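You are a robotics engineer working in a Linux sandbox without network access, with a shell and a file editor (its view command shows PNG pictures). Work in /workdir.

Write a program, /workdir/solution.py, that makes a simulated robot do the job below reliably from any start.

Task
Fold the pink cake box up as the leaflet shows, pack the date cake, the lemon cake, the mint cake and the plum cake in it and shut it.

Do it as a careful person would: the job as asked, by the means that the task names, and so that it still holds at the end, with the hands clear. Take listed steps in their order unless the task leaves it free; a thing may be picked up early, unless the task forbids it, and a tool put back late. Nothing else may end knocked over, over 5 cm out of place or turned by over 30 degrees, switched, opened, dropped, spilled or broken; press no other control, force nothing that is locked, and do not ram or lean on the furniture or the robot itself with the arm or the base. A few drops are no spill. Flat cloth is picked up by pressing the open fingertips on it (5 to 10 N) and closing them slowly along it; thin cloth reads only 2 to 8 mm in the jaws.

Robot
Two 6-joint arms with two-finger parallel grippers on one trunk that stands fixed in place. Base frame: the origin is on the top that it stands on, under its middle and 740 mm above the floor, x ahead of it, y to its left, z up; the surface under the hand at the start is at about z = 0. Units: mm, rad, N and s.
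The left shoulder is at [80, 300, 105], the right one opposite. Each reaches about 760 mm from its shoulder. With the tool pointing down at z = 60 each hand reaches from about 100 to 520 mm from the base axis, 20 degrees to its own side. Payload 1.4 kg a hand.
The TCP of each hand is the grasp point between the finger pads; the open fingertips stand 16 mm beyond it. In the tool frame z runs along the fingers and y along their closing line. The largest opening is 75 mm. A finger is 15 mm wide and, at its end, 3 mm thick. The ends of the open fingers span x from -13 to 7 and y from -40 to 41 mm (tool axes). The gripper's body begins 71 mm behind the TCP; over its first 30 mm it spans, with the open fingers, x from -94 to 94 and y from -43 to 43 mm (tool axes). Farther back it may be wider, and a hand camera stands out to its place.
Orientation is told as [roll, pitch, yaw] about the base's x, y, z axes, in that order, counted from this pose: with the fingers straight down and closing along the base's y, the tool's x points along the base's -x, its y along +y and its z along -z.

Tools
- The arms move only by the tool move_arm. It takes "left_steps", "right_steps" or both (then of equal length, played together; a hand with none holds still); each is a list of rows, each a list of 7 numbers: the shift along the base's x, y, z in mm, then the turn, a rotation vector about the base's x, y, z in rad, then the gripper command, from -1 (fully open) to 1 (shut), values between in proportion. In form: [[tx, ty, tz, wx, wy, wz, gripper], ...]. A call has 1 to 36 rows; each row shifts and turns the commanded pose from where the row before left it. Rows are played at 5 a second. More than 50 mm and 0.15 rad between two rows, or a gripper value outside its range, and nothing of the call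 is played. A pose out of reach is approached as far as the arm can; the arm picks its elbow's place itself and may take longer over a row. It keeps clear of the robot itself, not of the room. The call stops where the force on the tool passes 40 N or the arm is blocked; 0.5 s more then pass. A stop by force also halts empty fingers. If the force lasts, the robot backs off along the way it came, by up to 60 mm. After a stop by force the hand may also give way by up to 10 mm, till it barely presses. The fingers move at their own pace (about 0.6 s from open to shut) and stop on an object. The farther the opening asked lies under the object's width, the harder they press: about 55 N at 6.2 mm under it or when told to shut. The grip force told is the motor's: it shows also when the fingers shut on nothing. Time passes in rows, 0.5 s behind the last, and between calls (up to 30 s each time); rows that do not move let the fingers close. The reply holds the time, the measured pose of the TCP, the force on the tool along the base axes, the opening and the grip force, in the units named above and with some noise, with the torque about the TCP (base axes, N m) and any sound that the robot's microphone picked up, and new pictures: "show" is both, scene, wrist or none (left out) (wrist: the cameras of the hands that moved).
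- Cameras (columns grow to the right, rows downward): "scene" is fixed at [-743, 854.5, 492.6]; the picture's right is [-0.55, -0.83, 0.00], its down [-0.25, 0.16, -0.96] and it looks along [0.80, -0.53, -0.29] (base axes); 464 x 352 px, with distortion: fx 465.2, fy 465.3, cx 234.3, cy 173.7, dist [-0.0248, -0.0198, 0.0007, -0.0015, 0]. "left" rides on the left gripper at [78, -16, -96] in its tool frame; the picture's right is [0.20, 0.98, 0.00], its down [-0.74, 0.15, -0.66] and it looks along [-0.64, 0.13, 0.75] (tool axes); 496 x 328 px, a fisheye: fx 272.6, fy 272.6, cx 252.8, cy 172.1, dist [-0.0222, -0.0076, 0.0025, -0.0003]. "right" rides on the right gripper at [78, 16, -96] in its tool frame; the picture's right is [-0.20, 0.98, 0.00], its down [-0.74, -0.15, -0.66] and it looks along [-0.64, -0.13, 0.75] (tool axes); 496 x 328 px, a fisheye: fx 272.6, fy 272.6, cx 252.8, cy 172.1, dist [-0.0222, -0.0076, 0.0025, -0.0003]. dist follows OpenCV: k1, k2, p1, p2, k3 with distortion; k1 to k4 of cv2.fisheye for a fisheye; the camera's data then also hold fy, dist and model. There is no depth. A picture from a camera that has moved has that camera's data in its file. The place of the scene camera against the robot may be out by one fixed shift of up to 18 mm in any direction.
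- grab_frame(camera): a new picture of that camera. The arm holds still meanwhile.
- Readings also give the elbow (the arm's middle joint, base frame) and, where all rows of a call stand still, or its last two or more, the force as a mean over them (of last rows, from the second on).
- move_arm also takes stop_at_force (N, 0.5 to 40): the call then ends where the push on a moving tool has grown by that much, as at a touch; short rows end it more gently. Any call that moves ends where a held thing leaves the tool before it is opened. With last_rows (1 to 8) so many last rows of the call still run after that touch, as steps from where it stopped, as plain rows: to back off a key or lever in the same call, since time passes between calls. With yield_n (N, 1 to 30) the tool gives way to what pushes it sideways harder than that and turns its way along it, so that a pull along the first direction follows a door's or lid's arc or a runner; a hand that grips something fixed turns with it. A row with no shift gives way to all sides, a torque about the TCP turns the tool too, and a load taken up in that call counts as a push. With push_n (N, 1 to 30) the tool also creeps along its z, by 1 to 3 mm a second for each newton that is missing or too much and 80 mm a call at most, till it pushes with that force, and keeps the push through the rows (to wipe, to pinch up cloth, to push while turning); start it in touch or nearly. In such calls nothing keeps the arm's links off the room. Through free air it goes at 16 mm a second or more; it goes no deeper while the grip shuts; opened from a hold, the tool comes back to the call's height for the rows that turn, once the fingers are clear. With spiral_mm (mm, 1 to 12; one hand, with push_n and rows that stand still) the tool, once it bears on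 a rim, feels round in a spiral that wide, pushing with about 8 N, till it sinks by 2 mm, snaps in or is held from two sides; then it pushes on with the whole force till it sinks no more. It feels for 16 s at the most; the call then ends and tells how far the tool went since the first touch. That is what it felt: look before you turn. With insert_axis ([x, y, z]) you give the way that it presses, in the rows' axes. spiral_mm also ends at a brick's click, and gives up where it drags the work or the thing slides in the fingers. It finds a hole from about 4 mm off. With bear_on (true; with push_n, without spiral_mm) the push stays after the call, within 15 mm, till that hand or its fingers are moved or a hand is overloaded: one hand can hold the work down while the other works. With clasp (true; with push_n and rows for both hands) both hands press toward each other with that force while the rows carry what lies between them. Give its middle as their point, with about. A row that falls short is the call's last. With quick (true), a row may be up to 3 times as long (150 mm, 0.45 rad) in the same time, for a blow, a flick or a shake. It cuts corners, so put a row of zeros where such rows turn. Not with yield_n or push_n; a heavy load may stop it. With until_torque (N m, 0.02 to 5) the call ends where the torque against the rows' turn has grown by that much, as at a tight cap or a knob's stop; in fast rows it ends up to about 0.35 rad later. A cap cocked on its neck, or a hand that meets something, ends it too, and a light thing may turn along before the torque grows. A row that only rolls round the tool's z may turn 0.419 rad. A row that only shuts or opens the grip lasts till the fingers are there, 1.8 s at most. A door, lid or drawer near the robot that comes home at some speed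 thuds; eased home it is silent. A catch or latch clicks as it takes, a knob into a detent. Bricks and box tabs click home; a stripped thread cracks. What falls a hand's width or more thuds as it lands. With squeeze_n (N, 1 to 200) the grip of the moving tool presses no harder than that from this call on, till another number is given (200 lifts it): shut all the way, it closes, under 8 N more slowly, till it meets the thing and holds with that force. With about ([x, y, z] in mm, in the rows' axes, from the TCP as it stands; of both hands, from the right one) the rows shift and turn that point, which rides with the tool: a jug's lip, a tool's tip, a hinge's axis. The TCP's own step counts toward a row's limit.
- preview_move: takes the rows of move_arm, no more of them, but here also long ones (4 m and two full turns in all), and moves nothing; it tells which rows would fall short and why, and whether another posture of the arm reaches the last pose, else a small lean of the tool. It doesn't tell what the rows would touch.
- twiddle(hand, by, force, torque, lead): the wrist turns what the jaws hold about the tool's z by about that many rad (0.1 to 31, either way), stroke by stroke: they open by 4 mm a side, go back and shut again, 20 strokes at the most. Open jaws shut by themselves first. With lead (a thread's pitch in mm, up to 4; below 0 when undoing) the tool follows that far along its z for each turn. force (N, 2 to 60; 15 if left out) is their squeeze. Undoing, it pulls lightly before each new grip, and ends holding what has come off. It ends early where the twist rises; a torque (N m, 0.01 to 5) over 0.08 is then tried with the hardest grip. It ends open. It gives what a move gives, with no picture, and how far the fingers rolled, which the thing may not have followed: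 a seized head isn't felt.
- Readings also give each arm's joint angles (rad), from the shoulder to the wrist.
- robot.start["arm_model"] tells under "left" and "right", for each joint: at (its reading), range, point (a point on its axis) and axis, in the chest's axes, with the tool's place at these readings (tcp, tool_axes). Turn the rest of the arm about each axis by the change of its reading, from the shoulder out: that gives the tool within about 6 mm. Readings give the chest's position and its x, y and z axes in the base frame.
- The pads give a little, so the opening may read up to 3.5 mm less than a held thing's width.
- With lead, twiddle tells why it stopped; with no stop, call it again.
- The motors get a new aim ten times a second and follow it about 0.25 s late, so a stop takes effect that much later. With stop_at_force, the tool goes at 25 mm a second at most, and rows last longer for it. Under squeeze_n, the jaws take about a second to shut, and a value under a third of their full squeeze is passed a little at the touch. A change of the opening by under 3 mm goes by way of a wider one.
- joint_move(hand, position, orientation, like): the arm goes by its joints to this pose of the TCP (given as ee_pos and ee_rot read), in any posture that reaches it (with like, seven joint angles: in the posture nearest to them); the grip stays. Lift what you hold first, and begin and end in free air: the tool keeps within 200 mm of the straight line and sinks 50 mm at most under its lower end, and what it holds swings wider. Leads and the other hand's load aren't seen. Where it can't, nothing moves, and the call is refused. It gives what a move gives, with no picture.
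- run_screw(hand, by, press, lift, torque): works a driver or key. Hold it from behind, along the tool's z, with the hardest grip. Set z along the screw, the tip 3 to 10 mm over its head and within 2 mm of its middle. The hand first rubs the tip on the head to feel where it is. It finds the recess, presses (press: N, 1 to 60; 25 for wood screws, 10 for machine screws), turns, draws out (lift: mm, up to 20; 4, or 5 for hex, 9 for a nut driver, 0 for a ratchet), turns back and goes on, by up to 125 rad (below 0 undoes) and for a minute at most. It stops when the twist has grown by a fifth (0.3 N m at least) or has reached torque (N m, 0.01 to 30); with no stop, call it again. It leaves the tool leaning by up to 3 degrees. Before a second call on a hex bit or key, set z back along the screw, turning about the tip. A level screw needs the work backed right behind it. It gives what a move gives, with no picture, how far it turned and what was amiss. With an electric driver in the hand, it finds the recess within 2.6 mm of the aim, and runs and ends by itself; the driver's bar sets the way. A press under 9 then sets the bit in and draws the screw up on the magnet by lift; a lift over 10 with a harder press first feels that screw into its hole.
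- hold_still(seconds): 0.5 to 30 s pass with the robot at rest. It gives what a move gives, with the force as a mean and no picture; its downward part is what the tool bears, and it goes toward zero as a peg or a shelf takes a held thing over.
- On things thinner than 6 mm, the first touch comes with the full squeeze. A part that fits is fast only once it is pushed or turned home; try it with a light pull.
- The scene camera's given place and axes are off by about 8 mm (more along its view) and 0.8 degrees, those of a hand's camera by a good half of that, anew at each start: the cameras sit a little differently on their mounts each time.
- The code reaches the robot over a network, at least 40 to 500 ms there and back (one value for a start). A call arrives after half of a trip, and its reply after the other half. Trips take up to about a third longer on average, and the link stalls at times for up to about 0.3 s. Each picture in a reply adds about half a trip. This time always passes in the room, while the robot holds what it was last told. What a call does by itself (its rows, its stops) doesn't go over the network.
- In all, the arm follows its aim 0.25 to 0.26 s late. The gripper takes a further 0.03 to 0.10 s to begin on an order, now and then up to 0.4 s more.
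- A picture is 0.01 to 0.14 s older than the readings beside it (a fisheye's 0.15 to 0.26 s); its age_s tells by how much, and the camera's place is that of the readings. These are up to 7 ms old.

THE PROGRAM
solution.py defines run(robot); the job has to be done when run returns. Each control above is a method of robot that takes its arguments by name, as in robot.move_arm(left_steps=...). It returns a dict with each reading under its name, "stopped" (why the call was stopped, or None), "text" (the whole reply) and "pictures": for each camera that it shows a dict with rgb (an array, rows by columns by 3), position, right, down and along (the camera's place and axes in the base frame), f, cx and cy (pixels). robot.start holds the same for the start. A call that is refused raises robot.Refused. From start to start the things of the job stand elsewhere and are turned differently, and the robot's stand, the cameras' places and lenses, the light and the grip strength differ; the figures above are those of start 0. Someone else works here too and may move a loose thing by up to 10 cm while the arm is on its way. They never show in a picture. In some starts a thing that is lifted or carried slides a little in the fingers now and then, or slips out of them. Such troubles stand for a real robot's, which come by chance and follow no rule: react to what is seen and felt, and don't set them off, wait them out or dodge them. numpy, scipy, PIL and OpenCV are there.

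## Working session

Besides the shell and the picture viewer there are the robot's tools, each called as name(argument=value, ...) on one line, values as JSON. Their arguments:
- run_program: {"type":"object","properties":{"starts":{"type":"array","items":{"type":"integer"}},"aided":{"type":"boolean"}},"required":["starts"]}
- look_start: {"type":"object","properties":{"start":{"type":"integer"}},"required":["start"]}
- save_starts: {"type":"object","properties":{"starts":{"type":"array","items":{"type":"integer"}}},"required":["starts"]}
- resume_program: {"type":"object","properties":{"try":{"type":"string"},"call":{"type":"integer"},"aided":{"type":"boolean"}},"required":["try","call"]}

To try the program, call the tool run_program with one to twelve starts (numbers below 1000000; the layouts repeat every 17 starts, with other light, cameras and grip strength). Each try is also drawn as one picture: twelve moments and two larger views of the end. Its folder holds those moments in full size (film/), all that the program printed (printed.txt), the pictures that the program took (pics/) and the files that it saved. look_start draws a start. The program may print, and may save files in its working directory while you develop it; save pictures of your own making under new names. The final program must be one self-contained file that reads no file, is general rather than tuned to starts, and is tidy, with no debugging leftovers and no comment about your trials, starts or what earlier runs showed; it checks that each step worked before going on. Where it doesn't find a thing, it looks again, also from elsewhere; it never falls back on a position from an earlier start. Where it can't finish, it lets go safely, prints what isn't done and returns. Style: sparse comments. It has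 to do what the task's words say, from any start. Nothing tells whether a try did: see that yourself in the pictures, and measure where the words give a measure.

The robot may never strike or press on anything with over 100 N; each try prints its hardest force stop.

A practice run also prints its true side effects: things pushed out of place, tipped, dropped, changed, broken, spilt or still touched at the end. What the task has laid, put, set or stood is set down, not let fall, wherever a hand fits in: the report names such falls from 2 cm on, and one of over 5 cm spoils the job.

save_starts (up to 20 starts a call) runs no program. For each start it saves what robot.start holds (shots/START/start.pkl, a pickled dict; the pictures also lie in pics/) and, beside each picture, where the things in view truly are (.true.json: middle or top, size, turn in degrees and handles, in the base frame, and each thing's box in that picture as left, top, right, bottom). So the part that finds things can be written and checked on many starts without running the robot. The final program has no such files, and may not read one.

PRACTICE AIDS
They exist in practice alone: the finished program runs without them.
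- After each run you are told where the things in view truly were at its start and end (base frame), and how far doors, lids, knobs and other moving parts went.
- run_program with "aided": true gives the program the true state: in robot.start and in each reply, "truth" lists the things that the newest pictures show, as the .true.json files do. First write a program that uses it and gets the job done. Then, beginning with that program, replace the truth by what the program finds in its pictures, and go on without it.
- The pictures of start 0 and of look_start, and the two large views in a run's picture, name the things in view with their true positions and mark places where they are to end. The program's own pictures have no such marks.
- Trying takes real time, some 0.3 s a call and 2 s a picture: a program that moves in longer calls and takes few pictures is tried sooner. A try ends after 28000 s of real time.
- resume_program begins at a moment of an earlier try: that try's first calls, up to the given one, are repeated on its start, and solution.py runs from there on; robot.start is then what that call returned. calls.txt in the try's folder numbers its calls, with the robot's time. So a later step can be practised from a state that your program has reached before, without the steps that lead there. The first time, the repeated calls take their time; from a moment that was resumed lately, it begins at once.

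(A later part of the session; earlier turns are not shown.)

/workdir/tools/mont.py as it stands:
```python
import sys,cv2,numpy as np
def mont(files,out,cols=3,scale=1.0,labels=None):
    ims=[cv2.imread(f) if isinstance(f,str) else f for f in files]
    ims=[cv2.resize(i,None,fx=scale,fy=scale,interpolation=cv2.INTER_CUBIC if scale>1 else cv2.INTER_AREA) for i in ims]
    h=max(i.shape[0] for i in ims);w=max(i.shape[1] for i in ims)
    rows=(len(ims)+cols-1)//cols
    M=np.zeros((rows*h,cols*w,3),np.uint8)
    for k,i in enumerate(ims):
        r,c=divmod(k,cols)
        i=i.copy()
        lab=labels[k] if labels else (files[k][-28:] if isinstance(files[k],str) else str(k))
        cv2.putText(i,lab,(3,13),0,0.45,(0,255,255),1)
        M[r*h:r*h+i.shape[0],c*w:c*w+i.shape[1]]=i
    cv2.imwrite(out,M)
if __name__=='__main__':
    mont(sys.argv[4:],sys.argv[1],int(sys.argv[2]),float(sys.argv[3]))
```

View /workdir/view/a.png

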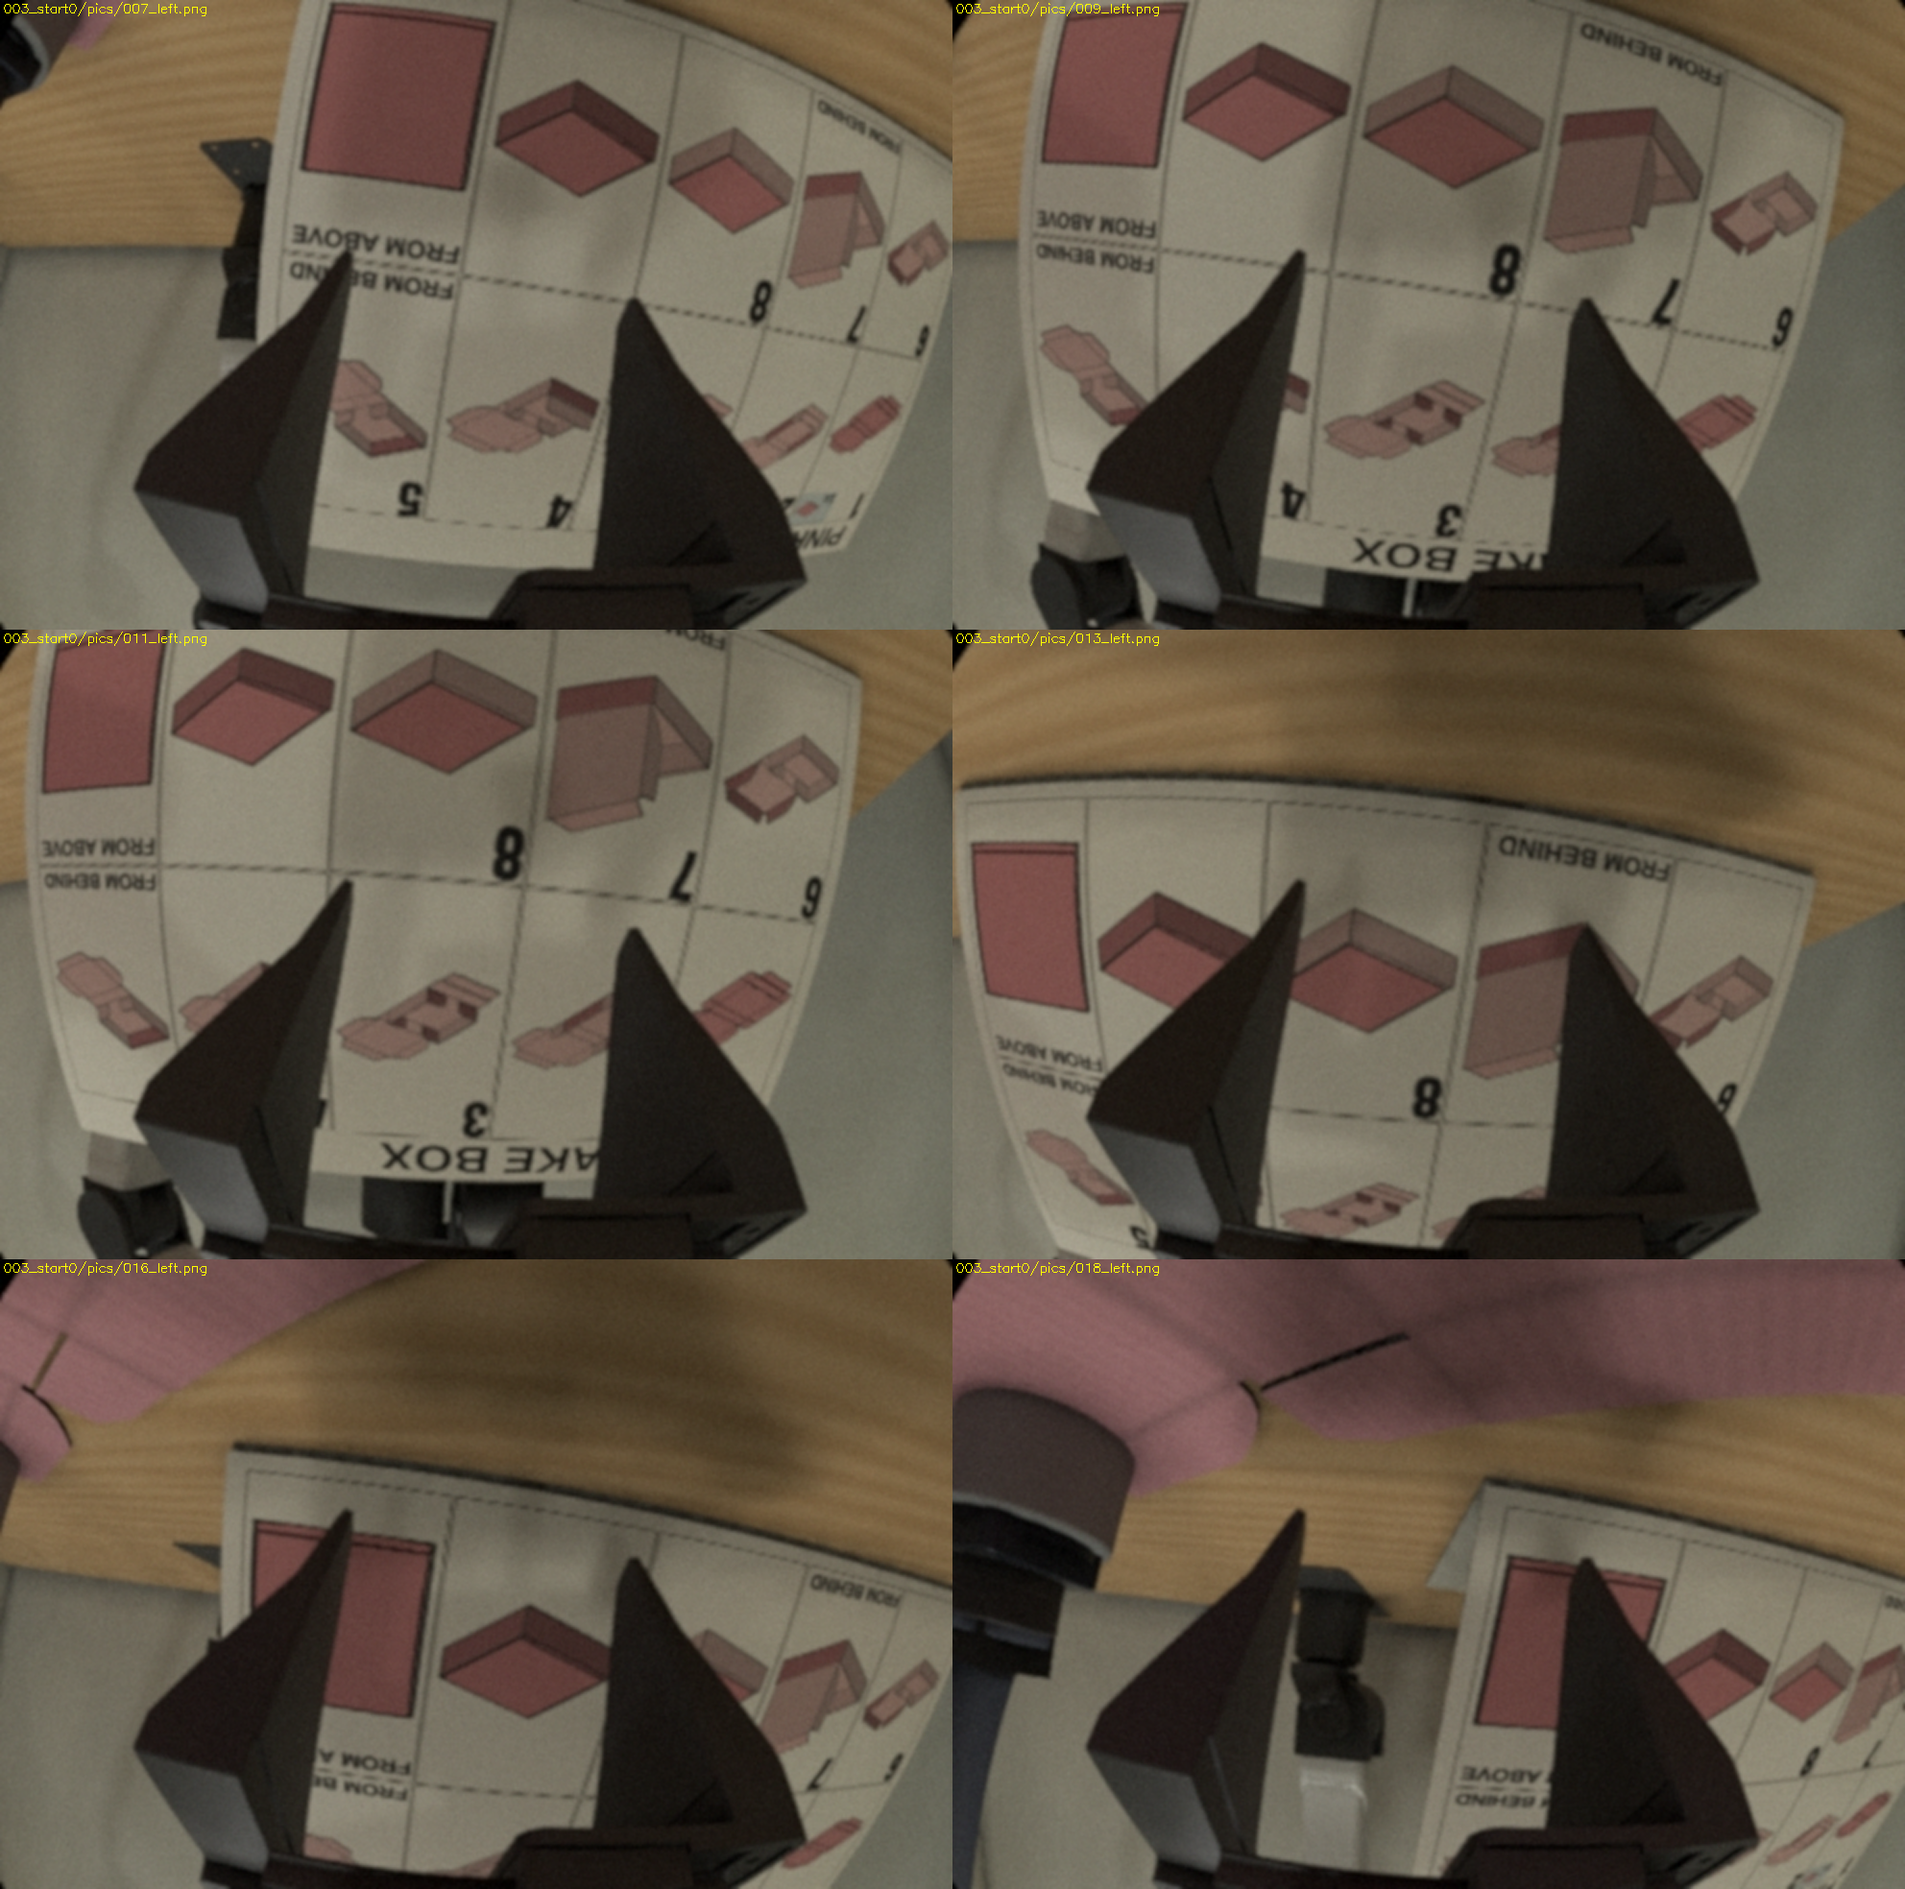

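```bash
cd /workdir; python3 -c "
import pkgutil;print([m.name for m in pkgutil.iter_modules() if 'site-packages' in str(m.module_finder)])
import cv2,scipy,numpy;print(cv2.__version__,scipy.__version__,numpy.__version__)"; which gcc g++ cc
cat > src/kin.py <<'E'
import numpy as np
import cv2
from scipy import ndimage
from scipy.optimize import least_squares
from scipy.spatial.transform import Rotation

DEG = np.pi / 180
X, Y, Z = np.eye(3)
DOWN = np.diag([-1.0, 1.0, -1.0])
SIGN = {'left': 1, 'right': -1}


def vec(*v):
    return np.array(v, float)


def unit(v):
    v = np.asarray(v, float)
    return v / np.linalg.norm(v)


def wrap(a):
    return (a + np.pi) % (2 * np.pi) - np.pi


def rot(v):
    return cv2.Rodrigues(np.asarray(v, float))[0]


def rotvec(R):
    return Rotation.from_matrix(R).as_rotvec()


def pose(p=(0, 0, 0), R=None):
    T = np.eye(4)
    T[:3, 3] = p
    if R is not None:
        T[:3, :3] = R
    return T


def inv(T):
    return pose(-T[:3, :3].T @ T[:3, 3], T[:3, :3].T)


def apply(T, p):
    return np.asarray(p, float) @ T[:3, :3].T + T[:3, 3]


def turn_about(point, v):
    R = rot(v)
    return pose(point - R @ point, R)


def frame(z, y):
    z = unit(z)
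    y = unit(y - z * np.dot(y, z))
    return np.column_stack([np.cross(y, z), y, z])


def blend(A, B, s):
    R = rot(s * rotvec(B[:3, :3] @ A[:3, :3].T)) @ A[:3, :3]
    return pose(A[:3, 3] + s * (B[:3, 3] - A[:3, 3]), R)


Q_LO = vec(-2.58, -1.535, 0.30, -1.535, 0.035, -2.059)
Q_HI = vec(3.01, 2.059, 3.054, 1.535, 3.106, 2.059)
UPPER, FORE, FORE_RISE, WRIST, HAND, HAND_OFFSET = 264.0, 245.0, 60.0, 74.0, 166.3, 44.0


def forward(side, q):
    """Tool pose, joint points and joint axes."""
    s = SIGN[side]
    foot = vec(60, 300 * s, 105)
    R1 = rot(-s * q[0] * Z)
    shoulder = foot + 20 * R1[:, 0]
    elbow = shoulder + R1 @ vec(np.sin(q[1]), 0, np.cos(q[1])) * UPPER
    R3 = R1 @ rot((q[1] + q[2] - np.pi / 2) * Y)
    wrist = elbow + R3 @ vec(FORE, 0, FORE_RISE)
    R4 = R3 @ rot(q[3] * Y)
    hand = wrist + WRIST * R4[:, 0]
    R5 = R4 @ rot(s * (q[4] - np.pi / 2) * Z)
    R6 = R5 @ rot(-s * q[5] * X)
    T = pose(hand + R6 @ vec(HAND, 0, -HAND_OFFSET), np.column_stack([-R6[:, 2], R6[:, 1], R6[:, 0]]))
    axes = [-s * Z, R1[:, 1], R1[:, 1], R1[:, 1], s * R4[:, 2], -s * R5[:, 0]]
    return T, np.array([foot, shoulder, elbow, wrist, hand, hand]), np.array(axes)


def inverse(side, T):
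    """Joint angles for a tool pose and their least distance (rad) from a limit; negative if out of reach."""
    s = SIGN[side]
    x, y, z, p = T[:3].T
    hand = p - HAND * z - HAND_OFFSET * x - vec(60, 300 * s, 105)
    az = np.arctan2(hand[1], hand[0])
    out, across = vec(np.cos(az), np.sin(az), 0), vec(-np.sin(az), np.cos(az), 0)
    pitch = np.pi / 2 - np.arctan2(z @ out, -z[2])
    swing = np.arcsin(np.clip(z @ across, -1, 1))
    normal = out * np.sin(pitch) + Z * np.cos(pitch)
    roll = np.arctan2(y @ normal, -x @ normal)
    r, h = hand @ out - 20 - WRIST * np.cos(pitch), hand[2] + WRIST * np.sin(pitch)
    fore, d = np.hypot(FORE, FORE_RISE), np.hypot(r, h)
    bend = np.arccos(np.clip((d * d - UPPER ** 2 - fore ** 2) / (2 * UPPER * fore), -1, 1))
    q2 = np.arctan2(r, h) - np.arctan2(fore * np.sin(bend), UPPER + fore * np.cos(bend))
    q3 = bend + np.arctan2(FORE_RISE, FORE)
    q = vec(-s * az, q2, q3, pitch - q2 - q3 + np.pi / 2, np.pi / 2 + s * swing, -s * roll)
    return q, min((q - Q_LO).min(), (Q_HI - q).min()) - max(0, d - UPPER - fore) / 100


def jacobian(side, q, point=None):
    T, points, axes = forward(side, q)
    return np.vstack([np.cross(axes, (T[:3, 3] if point is None else point) - points).T, axes.T])


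def read_pose(reply, side):
    return pose(reply[side + '_ee_pos'], Rotation.from_euler('xyz', reply[side + '_ee_rot']).as_matrix() @ DOWN)


def read_joints(reply, side):
    return np.delete(np.array(reply[side + '_joint angles'], float), 2)
E
python3 - <<'E'
import sys,pickle; sys.path.insert(0,'src')
from kin import *
np.set_printoptions(precision=3,suppress=True,linewidth=150)
for p,r,q in [([281.7, -41.0, 175.1],[-0.011, -0.693, -1.778],[0.848, 0.223, 1.447, 1.019, 1.026, -0.805]),([144.8, 145.7, 150.6],[-0.101, 0.145, -0.93],[0.962, -0.075,1.834, 1.524, 1.464, 0.031])]:
    T=read_pose({'left_ee_pos':p,'left_ee_rot':r},'left'); print(inverse('left',T),q, (inv(T)@forward('left',q)[0])[:3])
for s in [0,4,11,13]:
  d=pickle.load(open(f'shots/{s}/start.pkl','rb'))
  for side in SIGN:
    q=np.delete(d['arm_model'][side]['at'],2)
    print(forward(side,q)[0][:3,3]-d['arm_model'][side]['tcp']-d['chest position'], inverse(side,read_pose(d,side))[0]-q)
q=np.array([.3,.4,1.2,.5,1.0,.7])
print(inverse('right',forward('right',q)[0]))
for s in range(17):
  if s==3: continue
  d=pickle.load(open(f'shots/{s}/start.pkl','rb'))
  o=[]
  for side in SIGN:
    pic=d['pictures'][side]; T=forward(side,np.delete(d['arm_model'][side]['at'],2))[0]
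    C=inv(T)@pose(pic['position'],np.column_stack([pic['right'],pic['down'],pic['along']]))
    o+=[C[:3,3].round(1),(rotvec(C[:3,:3])/DEG).round(1),pic['f'],pic['rgb'].shape[:2]]
  print(s,*o,d['pictures']['scene']['f'])
E
```

```text
['OpenGL', 'PIL', 'absl', 'etils', 'fsspec', 'glfw', 'importlib_resources', 'mujoco', 'numpy', 'scipy', 'typing_extensions', 'zipp']
4.12.0 1.16.1 2.3.5
(array([ 0.849,  0.223,  1.447,  1.019,  1.026, -0.805]), np.float64(0.5158748772101487)) [0.848, 0.223, 1.447, 1.019, 1.026, -0.805] [[ 1.     0.    -0.    -0.022]
 [-0.     1.     0.001  0.183]
 [ 0.    -0.001  1.    -0.282]]
(array([ 0.961, -0.074,  1.834,  1.524,  1.465,  0.031]), np.float64(0.01124333062823113)) [0.962, -0.075, 1.834, 1.524, 1.464, 0.031] [[ 1.    -0.001 -0.     0.239]
 [ 0.001  1.    -0.001 -0.408]
 [ 0.     0.001  1.    -0.065]]
[-0.036 -0.077 -0.066] [-0.001  0.    -0.001  0.001  0.    -0.001]
[-0.035  0.034  0.001] [ 0.001 -0.001  0.001 -0.001  0.001  0.   ]
[ 0.035  0.132 -0.357] [ 0.     0.    -0.001  0.001  0.    -0.   ]
[ 0.004  0.109 -0.372] [ 0.    -0.001  0.001 -0.001  0.     0.001]
[-0.045  0.052 -0.12 ] [ 0.    -0.     0.001 -0.    -0.     0.   ]
[-0.034  0.019 -0.13 ] [-0.    -0.    -0.    -0.001 -0.001 -0.002]
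[ 0.011 -0.144 -0.019] [-0.    -0.001  0.001 -0.001  0.001  0.001]
[ 0.002 -0.079 -0.011] [ 0.     0.001 -0.001  0.001  0.     0.   ]
(array([0.3, 0.4, 1.2, 0.5, 1. , 0.7]), np.float64(0.9000000000000001))
0 [ 78.7 -14.8 -97.1] [-34.4 -28.1  74.7] 272.6 (328, 496) [ 78.5  16.2 -96.5] [-29.6 -36.4  96.8] 272.6 (328, 496) 465.2
1 [ 77.4 -15.5 -96.8] [-34.3 -27.9  74.7] 272.6 (328, 496) [ 78.5  16.4 -96.4] [-29.5 -36.2  96.8] 272.6 (328, 496) 465.2
2 [ 77.5 -15.9 -97. ] [-34.4 -27.9  74.6] 272.6 (328, 496) [ 78.4  16.5 -96.6] [-29.5 -36.2  96.8] 272.6 (328, 496) 465.2
4 [ 77.3 -15.6 -97.1] [-34.3 -28.   74.7] 272.6 (328, 496) [ 78.7  16.5 -96.4] [-29.5 -36.3  96.9] 272.6 (328, 496) 340.2
5 [ 79.4 -16.4 -97. ] [-34.2 -27.9  74.7] 272.6 (328, 496) [ 78.1  15.8 -96.4] [-29.4 -36.2  96.8] 272.6 (328, 496) 465.2
6 [ 77.9 -17.1 -97. ] [-34.4 -27.9  74.8] 272.6 (328, 496) [ 77.8  16.3 -96.4] [-29.5 -36.2  96.9] 272.6 (328, 496) 415.4
7 [ 77.4 -16.3 -94.9] [-34.3 -28.   74.7] 272.6 (328, 496) [ 78.   15.9 -96.7] [-29.5 -36.3  96.8] 272.6 (328, 496) 397.8
8 [ 79.6 -15.9 -96.8] [-34.4 -27.9  74.7] 272.6 (328, 496) [ 78.4  15.8 -96.4] [-29.5 -36.2  96.8] 272.6 (328, 496) 437.1
9 [ 79.3 -16.6 -96.9] [-34.3 -28.   74.8] 272.6 (328, 496) [ 78.   16.  -96.3] [-29.5 -36.3  96.9] 272.6 (328, 496) 444.3
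10 [ 77.8 -16.8 -96.7] [-34.3 -27.9  74.7] 272.6 (328, 496) [ 78.   16.2 -96.4] [-29.5 -36.2  96.8] 272.6 (328, 496) 397.0
11 [ 78.7 -16.8 -96.7] [-34.3 -28.   74.7] 272.6 (328, 496) [ 77.9  16.1 -96.7] [-29.5 -36.3  96.8] 272.6 (328, 496) 465.2
12 [ 78.4 -15.  -97. ] [-34.4 -28.   74.8] 272.6 (328, 496) [ 78.7  16.2 -96.3] [-29.6 -36.2  96.9] 272.6 (328, 496) 428.7
13 [ 77.  -16.2 -96.9] [-34.4 -27.9  74.7] 272.6 (328, 496) [ 78.3  16.6 -96.4] [-29.6 -36.2  96.8] 272.6 (328, 496) 465.2
14 [ 77.4 -15.4 -96.7] [-34.4 -28.   74.7] 272.6 (328, 496) [ 78.8  16.6 -96.3] [-29.6 -36.2  96.8] 272.6 (328, 496) 465.2
15 [ 77.5 -15.2 -96.8] [-34.3 -28.   74.7] 272.6 (328, 496) [ 78.9  16.5 -96.5] [-29.5 -36.3  96.8] 272.6 (328, 496) 428.1
16 [ 77.6 -17.1 -96.8] [-34.2 -27.9  74.7] 272.6 (328, 496) [ 77.9  16.6 -96.6] [-29.4 -36.2  96.8] 272.6 (328, 496) 399.4which: no gcc in (/usr/local/sbin:/usr/local/bin:/usr/sbin:/usr/bin:/sbin:/bin)
which: no g++ in (/usr/local/sbin:/usr/local/bin:/usr/sbin:/usr/bin:/sbin:/bin)
which: no cc in (/usr/local/sbin:/usr/local/bin:/usr/sbin:/usr/bin:/sbin:/bin)
```

save_starts(starts=[20,37,17,30])

```text
shots/20: start.pkl, pics/000_scene.true.json, pics/000_right.true.json, pics/000_left.true.json
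shots/37: start.pkl, pics/000_scene.true.json, pics/000_right.true.json, pics/000_left.true.json
shots/17: start.pkl, pics/000_scene.true.json, pics/000_right.true.json, pics/000_left.true.json
shots/30: start.pkl, pics/000_scene.true.json, pics/000_right.true.json, pics/000_left.true.json
```

```bash
cd /workdir; cat > tools/starts.py <<'E'
import json,pickle,sys
def truth(s):
    T={}
    for c in ['scene','left','right']:
        for t in json.load(open(f'/workdir/shots/{s}/pics/000_{c}.true.json'))['things']: T[t['name']]=t
    return T
def load(s): return pickle.load(open(f'/workdir/shots/{s}/start.pkl','rb'))
if __name__=='__main__':
  for s in map(int,sys.argv[1:]):
    T=truth(s); d=load(s)
    print(s,s%17,d['left_ee_pos'],d['right_ee_pos'],d['pictures']['scene']['position'],end=' ')
    for n in ['pink cake box','cake box leaflet','plum cake']:
        t=T.get(n)
        if t: print(n[:4],t.get('centre',t.get('top'))[:2],t['yaw'],t['size'] if n[0]=='p' else '',end=' ')
    print()
E
python3 tools/starts.py 20 37 0 17 13 30;  python3 tools/mont.py view/a.png 4 1 $(for i in 20 37 17 30; do echo shots/$i/pics/000_scene.png; done); python3 -c "import mujoco;print(mujoco.__version__)"
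```

```text
20 3 [396.3, 296.1, 123.6] [100.7, -643.7, 127.3] [1136.6 -399.9  631.4] pink [346.0, -94.0] 36.0 [163.0, 173.0, 3.0] cake [311.0, -592.0] 129.0  plum [615.0, -299.0] -84.0 [52.0, 52.0, 22.0] 
37 3 [396.5, 296.1, 123.8] [99.4, -645.2, 128.2] [ 525.4   13.6 1081.7] pink [346.0, -94.0] 36.0 [163.0, 173.0, 3.0] cake [310.0, -593.0] 129.0  plum [615.0, -299.0] -84.0 [52.0, 52.0, 22.0] 
0 0 [396.9, 296.0, 125.8] [304.2, -296.1, 127.3] [-743.   854.5  492.6] pink [216.0, 151.0] 114.0 [163.0, 173.0, 3.0] cake [375.0, -181.0] 167.0  plum [582.0, 196.0] -148.0 [52.0, 52.0, 22.0] 
17 0 [397.0, 295.7, 126.0] [304.4, -296.3, 127.4] [-443.5  666.5  450.9] pink [216.0, 151.0] 114.0 [163.0, 173.0, 3.0] cake [375.0, -181.0] 167.0  plum [582.0, 196.0] -148.0 [52.0, 52.0, 22.0] 
13 13 [398.0, 295.5, 108.6] [396.8, -295.5, 124.7] [ 359.9 1388.5  783.4] pink [282.0, -128.0] 26.0 [163.0, 173.0, 3.0] plum [626.0, -516.0] 176.0 [52.0, 52.0, 22.0] 
30 13 [397.7, 295.2, 108.7] [396.8, -295.6, 124.6] [ 643.5 -119.  1076.3] pink [282.0, -128.0] 26.0 [163.0, 173.0, 3.0] plum [626.0, -516.0] 176.0 [52.0, 52.0, 22.0] 
3.10.0
```

View /workdir/view/a.png

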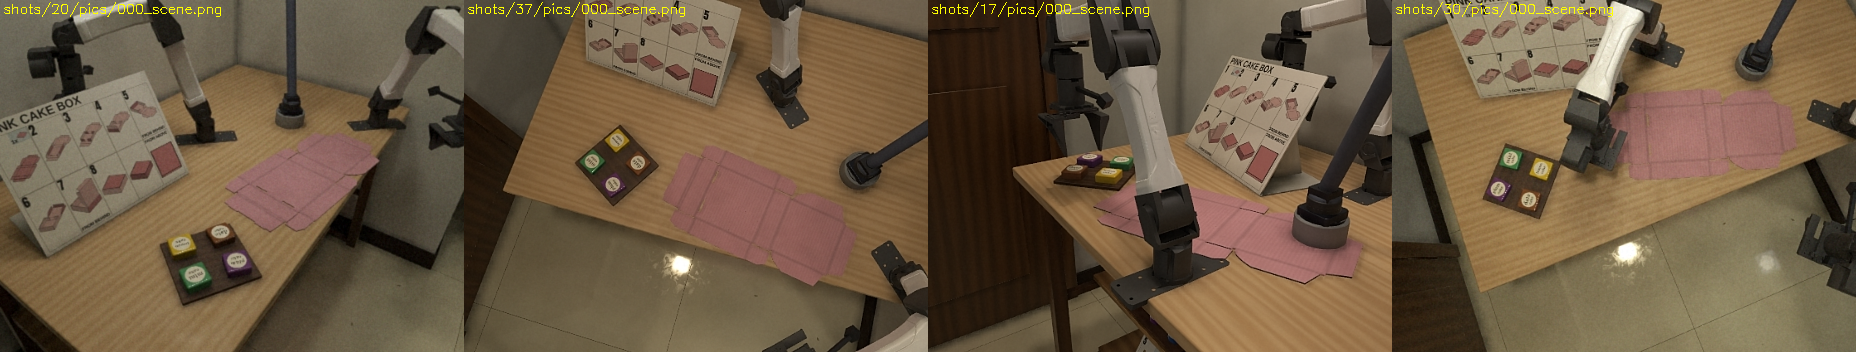

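```bash
cd /workdir; cat > src/dev.py <<'E'

import pickle
np.set_printoptions(precision=1, suppress=True, linewidth=170)

def tool(p, az, tilt=0.0, roll=0.0):
    """fingers lean by tilt towards azimuth az; roll about the fingers (deg)"""
    return pose(p, rot(az * DEG * Z) @ rot(-tilt * DEG * Y) @ rot(roll * DEG * Z) @ DOWN)

class Dev:
    def __init__(s, robot):
        s.robot = robot; s.r = robot.start
        s.cmd = {h: read_pose(s.r, h) for h in SIGN}
        s.g = {h: float(np.clip(1 - s.r[h + '_opening'] / 37.5, -1, 1)) for h in SIGN}
        s.n = 0; s.log = []
    def rec(s, r, tag=''):
        s.n += 1
        s.log.append(dict(r, tag=tag, cmd=dict(s.cmd), g=dict(s.g), n=s.n))
    def save(s):
        pickle.dump(s.log, open('log.pkl', 'wb'))
    def play(s, paths, grips={}, tag='', **kw):
        n = max(len(p) for p in paths.values())
        steps = {}
        for h, P in paths.items():
            P = list(P) + [P[-1]] * (n - len(P))
            G = grips.get(h, s.g[h]); G = list(G) + [G[-1]] * (n - len(G)) if np.ndim(G) else [G] * n
            rows = []; A = s.cmd[h]
            for T, g in zip(P, G):
                q, m = inverse(h, T)
                if m < 0: print('UNREACHABLE', h, T[:3, 3], q / DEG, m)
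                rows.append([float(v) for v in [*(T[:3, 3] - A[:3, 3]), *rotvec(T[:3, :3] @ A[:3, :3].T), g]]); A = T
            s.cmd[h] = A; s.g[h] = G[-1]; steps[h + '_steps'] = rows
        show = kw.pop('show', None)
        for i in range(0, n, 36):
            k = dict(kw)
            if show and i + 36 >= n: k['show'] = show
            s.r = r = s.robot.move_arm(**{a: b[i:i + 36] for a, b in steps.items()}, **k); s.rec(r, tag)
            if r['stopped']: break
        for h in paths:
            T = read_pose(r, h)
            print(s.n, tag, h[0], 'p', T[:3, 3], 'dp', T[:3, 3] - s.cmd[h][:3, 3], 'dq', (read_joints(r, h) - inverse(h, s.cmd[h])[0]) / DEG, 'F', r[h + '_ft_force'], 'o', r[h + '_opening'], r['stopped'] or '', *[l for l in r['text'].split('\n') if 'sound' in l or 'reach' in l or 'heard' in l])
        if show: s.truth(r)
        return r
    def truth(s, r):
        o = []
        for t in r.get('truth', []):
            if t['name'] == 'pink cake box': o.insert(0, f"box {t.get('centre', t.get('top'))} {t['yaw']} tilt {t.get('tilt')}")
            elif 'now' in t: o.append(f"{t['name'][14:]}:{t['now']:.0f}")
        print('   ', ', '.join(o))
    def line(s, h, T, step=25, ang=0.12, A=None):
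        A = s.cmd[h] if A is None else A
        n = int(max(np.linalg.norm(T[:3, 3] - A[:3, 3]) / step, np.linalg.norm(rotvec(T[:3, :3] @ A[:3, :3].T)) / ang)) + 1
        return [blend(A, T, (i + 1) / n) for i in range(n)]
    def poly(s, h, Ts, step=25, ang=0.12):
        P = []; A = s.cmd[h]
        for T in Ts: P += s.line(h, T, step, ang, A); A = T
        return P
    def jline(s, h, *goals):
        a = inverse(h, s.cmd[h])[0]; P = []
        for T in goals:
            b = inverse(h, T)[0] if np.ndim(T) == 2 else np.array(T)
            n = 1
            while True:
                Q = [forward(h, a + (b - a) * i / n)[0] for i in range(n + 1)]
                if all(np.linalg.norm(A[:3, 3] - B[:3, 3]) < 40 and np.linalg.norm(rotvec(A[:3, :3].T @ B[:3, :3])) < 0.14 for A, B in zip(Q, Q[1:])): break
                n += 1
            P += Q[1:]; a = b
        return P
    def go(s, h, T, g=None, step=25, ang=0.12, **kw):
        return s.play({h: s.poly(h, T if isinstance(T, list) else [T], step, ang)}, {} if g is None else {h: g}, **kw)
    def jgo(s, h, *T, g=None, **kw):
        return s.play({h: s.jline(h, *T)}, {} if g is None else {h: g}, **kw)
    def by(s, h, d, g=None, **kw):
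        return s.go(h, pose(d) @ s.cmd[h], g, **kw)
    def grab(s, cam, tag=''):
        r = s.robot.grab_frame(camera=cam); s.rec(r, tag); print(s.n, 'grab', cam, tag, end=''); s.truth(r); return r

def run(robot):
    d = Dev(robot)
    try: main(d)
    finally: d.save()
E
cat > src/t2.py <<'E'

def main(d):
    L, R = 'left', 'right'
    d.jgo(R, tool([230, -300, 120], 0), tool([190, -150, 120], 50), g=1)
    d.jgo(L, tool([330, 171, 150], -25, 0, 25), show='wrist')
    d.jgo(L, tool([250, 171, 140], -34, -10, 34), show='wrist')
    d.jgo(L, tool([170, 140, 140], -55, -10, -35), show='wrist')
    d.jgo(L, tool([110, 140, 140], -70, -10, -90), show='wrist')
    d.jgo(L, tool([250, 171, 60], -34), g=1)
    d.by(L, [0, 0, -30])
    for i in range(10): d.by(L, [0, 0, -3])
    for i in range(3): d.by(L, [0, 0, 0])
    for i in range(10): d.by(L, [0, 0, 3])
    d.by(L, [0, 0, 30])
    for i in range(4): d.by(L, [3, 0, 0])
    for i in range(6): d.by(L, [-3, 0, 0])
    for i in range(4): d.by(L, [0, 3, 0])
    for i in range(6): d.by(L, [0, -3, 0])
    d.jgo(L, tool([250, 40, 80], -54, 0, 54), g=-1)
    d.jgo(R, tool([230, -80, 160], 55, 55, 0), g=-1)
    d.grab(R)
    for roll in [10, -30, -70, -110, 100]:
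        d.jgo(L, tool([270, 0, 80], -54, 0, roll), g=-1)
        d.grab(R)
    d.by(L, [0, 0, 0], g=1); d.grab(R)
    d.by(L, [0, 0, 0], g=0); d.grab(R)
    print(d.r['text'])
    print(d.log[-1]['text'])
E
cat src/kin.py src/dev.py src/t2.py > solution.py
```

```text
(no output)
```

run_program(starts=[7], aided=true)

```text
start 7: the program ran to its end; ended at 82 s after 68 calls; force stops 0; side effects: none; picture: runs/005_start7/film.png
truly, at the start (base frame, mm): pink cake box middle [223.0, 171.0, 2.0], turned 86.0 degrees; date cake middle [605.0, 178.0, 20.0], turned -116.0 degrees; pink cake box inside top [222.0, 171.0, 3.0], turned 86.0 degrees; lemon cake middle [560.0, 101.0, 20.0], turned -120.0 degrees; mint cake middle [637.0, 55.0, 20.0], turned -116.0 degrees; plum cake middle [683.0, 133.0, 20.0], turned -128.0 degrees; pink cake box right front ear middle [344.0, 268.0, 2.0], turned to -0.0 degrees (shut 90.0, open 0.0); pink cake box inner wall middle [388.0, 158.0, 2.0], turned to 0.0 degrees (shut 90.0, open 0.0); pink cake box wall top middle [361.0, 160.0, 2.0], turned to -0.0 degrees (shut 90.0, open 0.0); pink cake box front wall middle [334.0, 162.0, 2.0], turned to -0.0 degrees (shut 90.0, open 0.0); pink cake box right side middle [232.0, 276.0, 2.0], turned to 0.0 degrees (shut 90.0, open 0.0); pink cake box left front ear middle [327.0, 57.0, 2.0], turned to -0.0 degrees (shut 90.0, open 0.0); cake box leaflet middle [639.0, -145.0, 133.0], turned -179.0 degrees; pink cake box right back ear middle [122.0, 285.0, 2.0], turned to 0.0 degrees (shut 90.0, open 0.0); cake board middle [621.0, 117.0, 5.0], turned -120.0 degrees; pink cake box left side middle [215.0, 66.0, 2.0], turned to 0.0 degrees (shut 90.0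, open 0.0)
truly, at the end (base frame, mm): pink cake box middle [223.0, 171.0, 2.0], turned 86.0 degrees; date cake middle [605.0, 178.0, 20.0], turned -116.0 degrees; pink cake box inside top [222.0, 171.0, 3.0], turned 86.0 degrees; lemon cake middle [560.0, 101.0, 20.0], turned -120.0 degrees; mint cake middle [637.0, 55.0, 20.0], turned -116.0 degrees; plum cake middle [683.0, 133.0, 20.0], turned -128.0 degrees; pink cake box left side middle [215.0, 66.0, 2.0], turned to 0.0 degrees (shut 90.0, open 0.0); pink cake box left front ear middle [327.0, 57.0, 2.0], turned to 0.0 degrees (shut 90.0, open 0.0); pink cake box front wall middle [334.0, 162.0, 2.0], turned to 0.0 degrees (shut 90.0, open 0.0); pink cake box left back ear middle [105.0, 75.0, 2.0], turned to 0.0 degrees (shut 90.0, open 0.0); pink cake box wall top middle [361.0, 160.0, 2.0], turned to -0.0 degrees (shut 90.0, open 0.0); pink cake box inner wall middle [388.0, 158.0, 2.0], turned to -0.0 degrees (shut 90.0, open 0.0); pink cake box back wall middle [113.0, 180.0, 2.0], turned to 0.0 degrees (shut 90.0, open 0.0); pink cake box right side middle [232.0, 276.0, 2.0], turned to 0.0 degrees (shut 90.0, open 0.0); pink cake box right front ear middle [344.0, 268.0, 2.0], turned to 0.0 degrees (shut 90.0, open 0.0); pink cake box left lid wing middle [-3.0, 93.0, 2.0], turned to 0.0 degrees (shut 90.0, open 0.0)
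truly, parts that move: pink cake box right front ear turns from 90 (shut) to 0 (open) degrees: -0 at the start, -0 to -0 on the way, 0 at the end; pink cake box inner wall turns from 90 (shut) to 0 (open) degrees: 0 at the start, 0 to 0 on the way, -0 at the end; pink cake box wall top turns from 90 (shut) to 0 (open) degrees: -0 at the start, -0 to -0 on the way, -0 at the end; pink cake box front wall turns from 90 (shut) to 0 (open) degrees: -0 at the start, -0 to -0 on the way, 0 at the end; pink cake box right side turns from 90 (shut) to 0 (open) degrees: 0 at the start, 0 to 0 on the way, 0 at the end; pink cake box left front ear turns from 90 (shut) to 0 (open) degrees: -0 at the start, -0 to -0 on the way, 0 at the end; pink cake box right back ear turns from 90 (shut) to 0 (open) degrees: 0 at the start, 0 to 0 on the way, 0 at the end; pink cake box left side turns from 90 (shut) to 0 (open) degrees: 0 at the start, 0 to 0 on the way, 0 at the end
0, right front ear:0, right side:0, left lid wing:0
61  l p [305.6  -5.   76.4] dp [35.6 -5.  -3.6] dq [ -7.3  13.6 -19.3   1.8   0.5  73.3] F [6.0, -3.8, 0.2] o 74.8  left hand out of reach, approached as far as the arm can: row 1 (row 1: the arm would meet the other arm; short by 2.0 mm and 0.14 rad)
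62 grab right     box [223.0, 171.0, 2.0] 86.0 tilt 0, left front ear:0, left side:0, front wall:0, wall top:-0, inner wall:-0, left back ear:0, back wall:0, right front ear:0, right side:0, left lid wing:0
63  l p [259.4  27.   78.3] dp [-10.6  27.   -1.7] dq [-0.7 -9.2 12.1 -2.5  0.3 23.2] F [1.4, -1.7, 0.6] o 75.1  left hand out of reach, approached as far as the arm can: row 21 (row 21: joint 6 at its end (1 is at the shoulder); short by 4.0 mm and 0.105 rad)
64 grab right     box [223.0, 171.0, 2.0] 86.0 tilt 0, left side:0, left front ear:0, front wall:0, left back ear:0, wall top:-0, inner wall:-0, back wall:0, right side:0, right front ear:0, left lid wing:0
65  l p [259.3  27.   78.2] dp [-10.7  27.   -1.8] dq [-0.7 -9.2 12.1 -2.4  0.3 23.2] F [1.4, -1.1, -0.2] o 0.0 
66 grab right     box [223.0, 171.0, 2.0] 86.0 tilt 0, left side:0, left front ear:0, front wall:0, left back ear:0, wall top:-0, inner wall:-0, back wall:0, right side:0, right front ear:0, left lid wing:0
67  l p [259.3  27.   78.2] dp [-10.7  27.   -1.8] dq [-0.7 -9.2 12.1 -2.4  0.3 23.2] F [1.8, -1.1, 0.7] o 38.1 
68 grab right     box [223.0, 171.0, 2.0] 86.0 tilt 0, left side:0, left front ear:0, front wall:0, left back ear:0, wall top:-0, inner wall:-0, back wall:0, right side:0, right front ear:0, left lid wing:0
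time: 81.5
left_ee_pos: [259.3, 27.0, 78.2]
left_ee_rot: [0.006, -0.009, 1.22]
left_ft_force: [1.8, -1.1, 0.7]
left_mean force: [1.1, -0.51, -0.18]
left_moment: [-0.03, 0.04, -0.01]
left_opening: 38.1
left_grip_force: 0.1
left_joint angles: [0.827, 0.188, 0.0, 1.803, 1.159, 1.576, 2.047]
left_elbow: [107.0, 249.1, 363.9]
right_ee_pos: [219.7, -96.9, 130.3]
right_ee_rot: [0.055, -0.672, 0.886]
right_ft_force: [0.0, 0.1, -0.4]
right_mean force: [-0.43, -0.38, -0.78]
right_moment: [-0.03, 0.03, -0.04]
right_opening: 75.1
right_grip_force: 0.1
right_joint angles: [0.864, -0.51, 0.0, 2.279, 0.7, 1.503, -0.017]
right_elbow: [-10.9, -383.0, 335.8]
left joints allow a turn about the tool's z of: [2.269, 0.0]
chest position: [-0.2, -0.0, 105.1]
chest axes: [[1.0, 0.0, 0.0], [0.0, 1.0, 0.0], [0.0, 0.0, 1.0]]
hardest press of base, trunk or arm so far: 31 N
stops so far: 1
taken
```

```bash
cd /workdir; R=$(ls -d runs/* | tail -1); cut -c1-200 $R/printed.txt | grep -v '^    ' | head -62; ls $R/pics | grep png | tr '\n' ' '
```

```text
1  r p [ 186.3 -153.7  117.4] dp [-3.7 -3.7 -2.6] dq [-0.1 -0.7  1.3 -0.2 -0.4 -0.6] F [-0.9, -1.4, -1.3] o 0.0 
2  l p [335.  169.8 148.5] dp [ 5.  -1.2 -1.5] dq [-0.2  1.2 -1.1  0.  -0.3 -0.6] F [2.0, 0.2, 0.7] o 75.1 
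3  l p [254.7 168.8 139. ] dp [ 4.7 -2.2 -1. ] dq [-0.4  0.8 -0.7 -0.5 -0.4 -0.6] F [3.2, -0.9, 0.9] o 75.1 
4  l p [172.5 139.3 140. ] dp [ 2.5 -0.7  0. ] dq [-0.3  0.8 -0.6  0.2  0.4  0.4] F [1.4, -0.6, 1.3] o 75.1 
UNREACHABLE left [130.5 140.1 141.7] [ 76.8  -8.2 109.7  88.2  88.  -60. ] -0.00446598325904457
UNREACHABLE left [123.8 140.  141.3] [ 79.5  -9.6 110.8  88.5  87.8 -65.2] -0.009410170324359424
UNREACHABLE left [117.  139.9 140.7] [ 82.1 -11.  111.9  88.8  87.6 -70.3] -0.014354357389674721
UNREACHABLE left [110. 140. 140.] [ 84.8 -12.3 113.   89.1  87.5 -75.5] -0.019298544454989797
5  l p [130.2 137.6 139.1] dp [20.2 -2.4 -0.9] dq [-7.   3.7 -2.4 -1.7  0.9 13.2] F [0.2, 0.5, -1.0] o 75.1  left hand out of reach, approached as far as the arm can: row 7 (row 7: joint 4 at its end 
6  l p [266.8 169.7  62. ] dp [16.8 -1.3  2. ] dq [-4.5  1.8 -2.6 -0.2 -0.1 14.1] F [-1.8, 0.9, 0.5] o 0.0 
7  l p [269.2 168.5  34. ] dp [19.2 -2.5  4. ] dq [-4.5  2.  -3.3  0.3 -0.1 14.3] F [0.3, -0.3, 0.6] o 0.0 
8  l p [268.4 168.9  30.1] dp [18.4 -2.1  3.1] dq [-4.5  2.  -3.3  0.3  0.  14.3] F [-0.4, -0.4, 0.5] o 0.0 
9  l p [268.4 168.8  26.5] dp [18.4 -2.2  2.5] dq [-4.5  2.1 -3.1  0.1  0.  14.3] F [-1.5, 0.3, -0.1] o 0.0 
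10  l p [268.2 169.   24.1] dp [18.2 -2.   3.1] dq [-4.5  1.8 -3.1  0.2  0.  14.5] F [0.6, -0.1, 1.1] o 0.0 
11  l p [268.1 168.8  20.3] dp [18.1 -2.2  2.3] dq [-4.5  1.9 -2.9  0.1  0.  14.5] F [-0.6, 0.1, -0.4] o 0.0 
12  l p [268.4 169.   19.3] dp [18.4 -2.   4.3] dq [-4.5  1.6 -3.1  0.5  0.  14.5] F [-0.4, 0.1, 2.7] o 0.0 
13  l p [268.4 169.   19.1] dp [18.4 -2.   7.1] dq [-4.5  1.3 -3.5  1.1 -0.1 14.5] F [0.1, -0.1, 5.3] o 0.0 
14  l p [268.4 169.   18.9] dp [18.4 -2.   9.9] dq [-4.5  1.  -4.   1.8 -0.1 14.5] F [0.5, 0.2, 8.2] o 0.0 
15  l p [268.4 168.9  18.8] dp [18.4 -2.1 12.8] dq [-4.5  0.8 -4.3  2.5 -0.1 14.5] F [-0.1, 0.1, 11.2] o 0.0 
16  l p [268.4 168.8  19. ] dp [18.4 -2.2 16. ] dq [-4.5  0.5 -4.7  3.2 -0.1 14.5] F [0.2, 0.3, 13.9] o 0.0 
17  l p [268.4 168.8  18.9] dp [18.4 -2.2 18.9] dq [-4.5  0.1 -5.1  3.9 -0.1 14.5] F [-0.2, -0.5, 14.3] o 0.0 
18  l p [268.4 168.7  19. ] dp [18.4 -2.3 19. ] dq [-4.5  0.1 -5.   3.9 -0.1 14.5] F [0.7, 0.0, 16.0] o 0.0 
19  l p [268.4 168.7  19. ] dp [18.4 -2.3 19. ] dq [-4.5  0.1 -5.   3.9 -0.1 14.5] F [0.7, 0.6, 15.0] o 0.0 
20  l p [268.4 168.7  19. ] dp [18.4 -2.3 19. ] dq [-4.5  0.1 -5.   3.9 -0.1 14.5] F [-0.1, -0.6, 16.4] o 0.0 
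21  l p [268.4 168.8  19. ] dp [18.4 -2.2 16. ] dq [-4.6  0.3 -4.6  3.2 -0.1 14.5] F [0.8, 0.5, 14.3] o 0.0 
22  l p [268.4 168.9  19.2] dp [18.4 -2.1 13.2] dq [-4.6  0.7 -4.3  2.5 -0.1 14.5] F [0.5, 0.0, 12.5] o 0.0 
23  l p [268.4 168.9  19.3] dp [18.4 -2.1 10.3] dq [-4.6  1.  -4.   1.8 -0.1 14.5] F [-0.3, 0.0, 9.2] o 0.0 
24  l p [268.4 168.9  19.4] dp [18.4 -2.1  7.4] dq [-4.6  1.3 -3.5  1.1 -0.1 14.5] F [-0.8, -0.7, 7.9] o 0.0 
25  l p [268.4 169.   19.5] dp [18.4 -2.   4.5] dq [-4.6  1.6 -3.1  0.4 -0.1 14.5] F [-0.2, -1.1, 4.2] o 0.0 
26  l p [268.3 169.   19.4] dp [18.3 -2.   1.4] dq [-4.6  1.9 -2.7 -0.2 -0.1 14.5] F [-1.0, 0.9, 2.0] o 0.0 
27  l p [268.  169.   19.6] dp [18.  -2.  -1.4] dq [-4.6  2.2 -2.3 -0.8 -0.1 14.5] F [-0.9, 1.2, 0.6] o 0.0 
28  l p [264.8 170.6  20.5] dp [14.8 -0.4 -3.5] dq [-4.5  2.5 -2.  -0.7 -0.1 14.5] F [-1.0, 0.9, -0.3] o 0.0 
29  l p [265.8 170.3  22.6] dp [15.8 -0.7 -4.4] dq [-4.6  2.8 -2.1 -0.8 -0.1 14.5] F [0.3, 0.1, -0.4] o 0.0 
30  l p [264.9 171.   25.2] dp [14.9 -0.  -4.8] dq [-4.6  3.  -2.1 -0.6 -0.1 14.5] F [-0.3, 0.3, -1.3] o 0.0 
31  l p [266.3 170.6  53.7] dp [16.3 -0.4 -6.3] dq [-4.8  3.3 -1.9 -1.  -0.1 14.5] F [0.4, 0.0, -1.5] o 0.0 
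32  l p [269.4 169.5  56. ] dp [16.4 -1.5 -4. ] dq [-4.5  2.7 -2.1 -1.  -0.1 14.8] F [-0.5, 0.3, -0.8] o 0.0 
33  l p [273.  168.6  58.7] dp [17.  -2.4 -1.3] dq [-4.3  2.2 -2.3 -0.8 -0.1 14.9] F [-1.6, -0.1, -0.3] o 0.0 
34  l p [275.6 168.3  59.4] dp [16.6 -2.7 -0.6] dq [-4.2  2.1 -2.3 -0.7 -0.1 15.2] F [-1.4, -0.2, 0.0] o 0.0 
35  l p [278.3 168.9  59.3] dp [16.3 -2.1 -0.7] dq [-4.3  2.1 -2.3 -0.8 -0.1 15.1] F [-2.4, 0.4, -1.1] o 0.0 
36  l p [278.1 168.5  59.3] dp [19.1 -2.5 -0.7] dq [-4.5  2.6 -2.9 -0.7 -0.1 14.8] F [1.4, -0.1, 0.4] o 0.0 
37  l p [276.5 168.5  58.3] dp [20.5 -2.5 -1.7] dq [-4.6  3.2 -3.1 -0.7 -0.1 14.5] F [0.4, -1.4, -0.1] o 0.0 
38  l p [272.9 169.3  57.9] dp [19.9 -1.7 -2.1] dq [-4.9  3.1 -3.  -0.6 -0.1 14.4] F [1.5, -0.6, 0.4] o 0.0 
39  l p [269.9 169.   57.9] dp [19.9 -2.  -2.1] dq [-4.9  3.1 -3.  -0.7 -0.1 14.5] F [1.8, -0.8, 0.3] o 0.0 
40  l p [267.  169.3  57.8] dp [20.  -1.7 -2.2] dq [-5.   3.2 -2.9 -0.6 -0.1 14.4] F [1.8, 0.1, 0.3] o 0.0 
41  l p [263.5 169.1  58.1] dp [19.5 -1.9 -1.9] dq [-5.   3.  -2.9 -0.6 -0.1 14.4] F [1.3, -0.9, -0.2] o 0.0 
42  l p [263.  170.9  58.6] dp [19.  -3.1 -1.4] dq [-4.7  3.  -2.9 -0.6 -0.1 14.8] F [1.2, -0.8, 0.9] o 0.0 
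43  l p [262.8 172.8  58.6] dp [18.8 -4.2 -1.4] dq [-4.5  3.2 -3.  -0.6 -0.1 14.9] F [1.9, -1.4, 0.0] o 0.0 
44  l p [261.8 176.6  58. ] dp [17.8 -3.4 -2. ] dq [-4.4  3.2 -2.9 -0.6 -0.1 14.8] F [0.7, -1.2, -0.5] o 0.0 
45  l p [261.8 179.6  58.3] dp [17.8 -3.4 -1.7] dq [-4.5  3.1 -2.8 -0.6 -0.1 14.9] F [0.6, -1.1, 0.3] o 0.0 
46  l p [261.5 178.8  58.2] dp [17.5 -1.2 -1.8] dq [-4.8  2.8 -2.5 -0.6 -0.1 14.4] F [0.1, -0.6, -0.6] o 0.0 
47  l p [260.6 177.5  58.1] dp [16.6  0.5 -1.9] dq [-5.1  2.4 -2.2 -0.6 -0.1 14.2] F [-0.7, 0.8, 0.2] o 0.0 
48  l p [259.9 175.1  58.4] dp [15.9  1.1 -1.6] dq [-5.1  2.2 -1.8 -0.6 -0.1 14.2] F [-0.9, 1.7, -0.6] o 0.0 
49  l p [260.6 171.9  59.4] dp [16.6  0.9 -0.6] dq [-5.2  1.9 -1.9 -0.6 -0.1 14.3] F [-0.8, 1.4, -0.2] o 0.0 
50  l p [260.6 169.1  59. ] dp [16.6  1.1 -1. ] dq [-5.2  1.8 -1.8 -0.6 -0.1 14.2] F [0.3, 0.0, 0.2] o 0.0 
51  l p [260.3 166.6  59. ] dp [16.3  1.6 -1. ] dq [-5.2  1.7 -1.7 -0.7 -0.1 14.1] F [-1.0, 0.5, 0.1] o 0.0 
52  l p [267.   40.7  80.3] dp [17.   0.7  0.3] dq [-3.2 -0.7  0.8 -0.6  0.4 16.1] F [-2.3, 1.8, -1.4] o 75.1 
53  r p [224.2 -96.9 131. ] dp [ -5.8 -16.9 -29. ] dq [-1.1  9.3 -6.3 12.6  0.6  1.1] F [-0.9, -0.2, -2.4] o 75.1 stopped in row 7 (right hand): the arm was blocked (forearm on something outside); the
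54 grab right     box [223.0, 171.0, 2.0] 86.0 tilt 0, left side:0, left front ear:0, front wall:0, wall top:-0, left back ear:0, inner wall:-0, back wall:0, right side:0, right front ear:0, left lid 
55  l p [289.2   2.8  82.5] dp [19.2  2.8  2.5] dq [-4.3  0.  -0.8 -0.3  0.1 15.8] F [-2.3, 3.1, -1.1] o 75.1 
56 grab right     box [223.0, 171.0, 2.0] 86.0 tilt 0, left front ear:0, left side:0, front wall:0, wall top:-0, inner wall:-0, left back ear:0, back wall:0, right front ear:0, right side:0, left lid 
57  l p [288.1   0.9  81.2] dp [18.1  0.9  1.2] dq [-4.2  2.8 -4.7  1.1 -0.2 15.5] F [-0.8, 3.0, -1.6] o 75.1 
58 grab right     box [223.0, 171.0, 2.0] 86.0 tilt 0, left front ear:0, left side:0, front wall:0, wall top:-0, inner wall:-0, left back ear:0, back wall:0, right front ear:0, right side:0, left lid 
000_left.png 000_right.png 000_scene.png 002_left.png 003_left.png 005_left.png 006_left.png 065_right.png 067_right.png 069_right.png 072_right.png 074_right.png 077_right.png 079_right.png 081_right.png 
```

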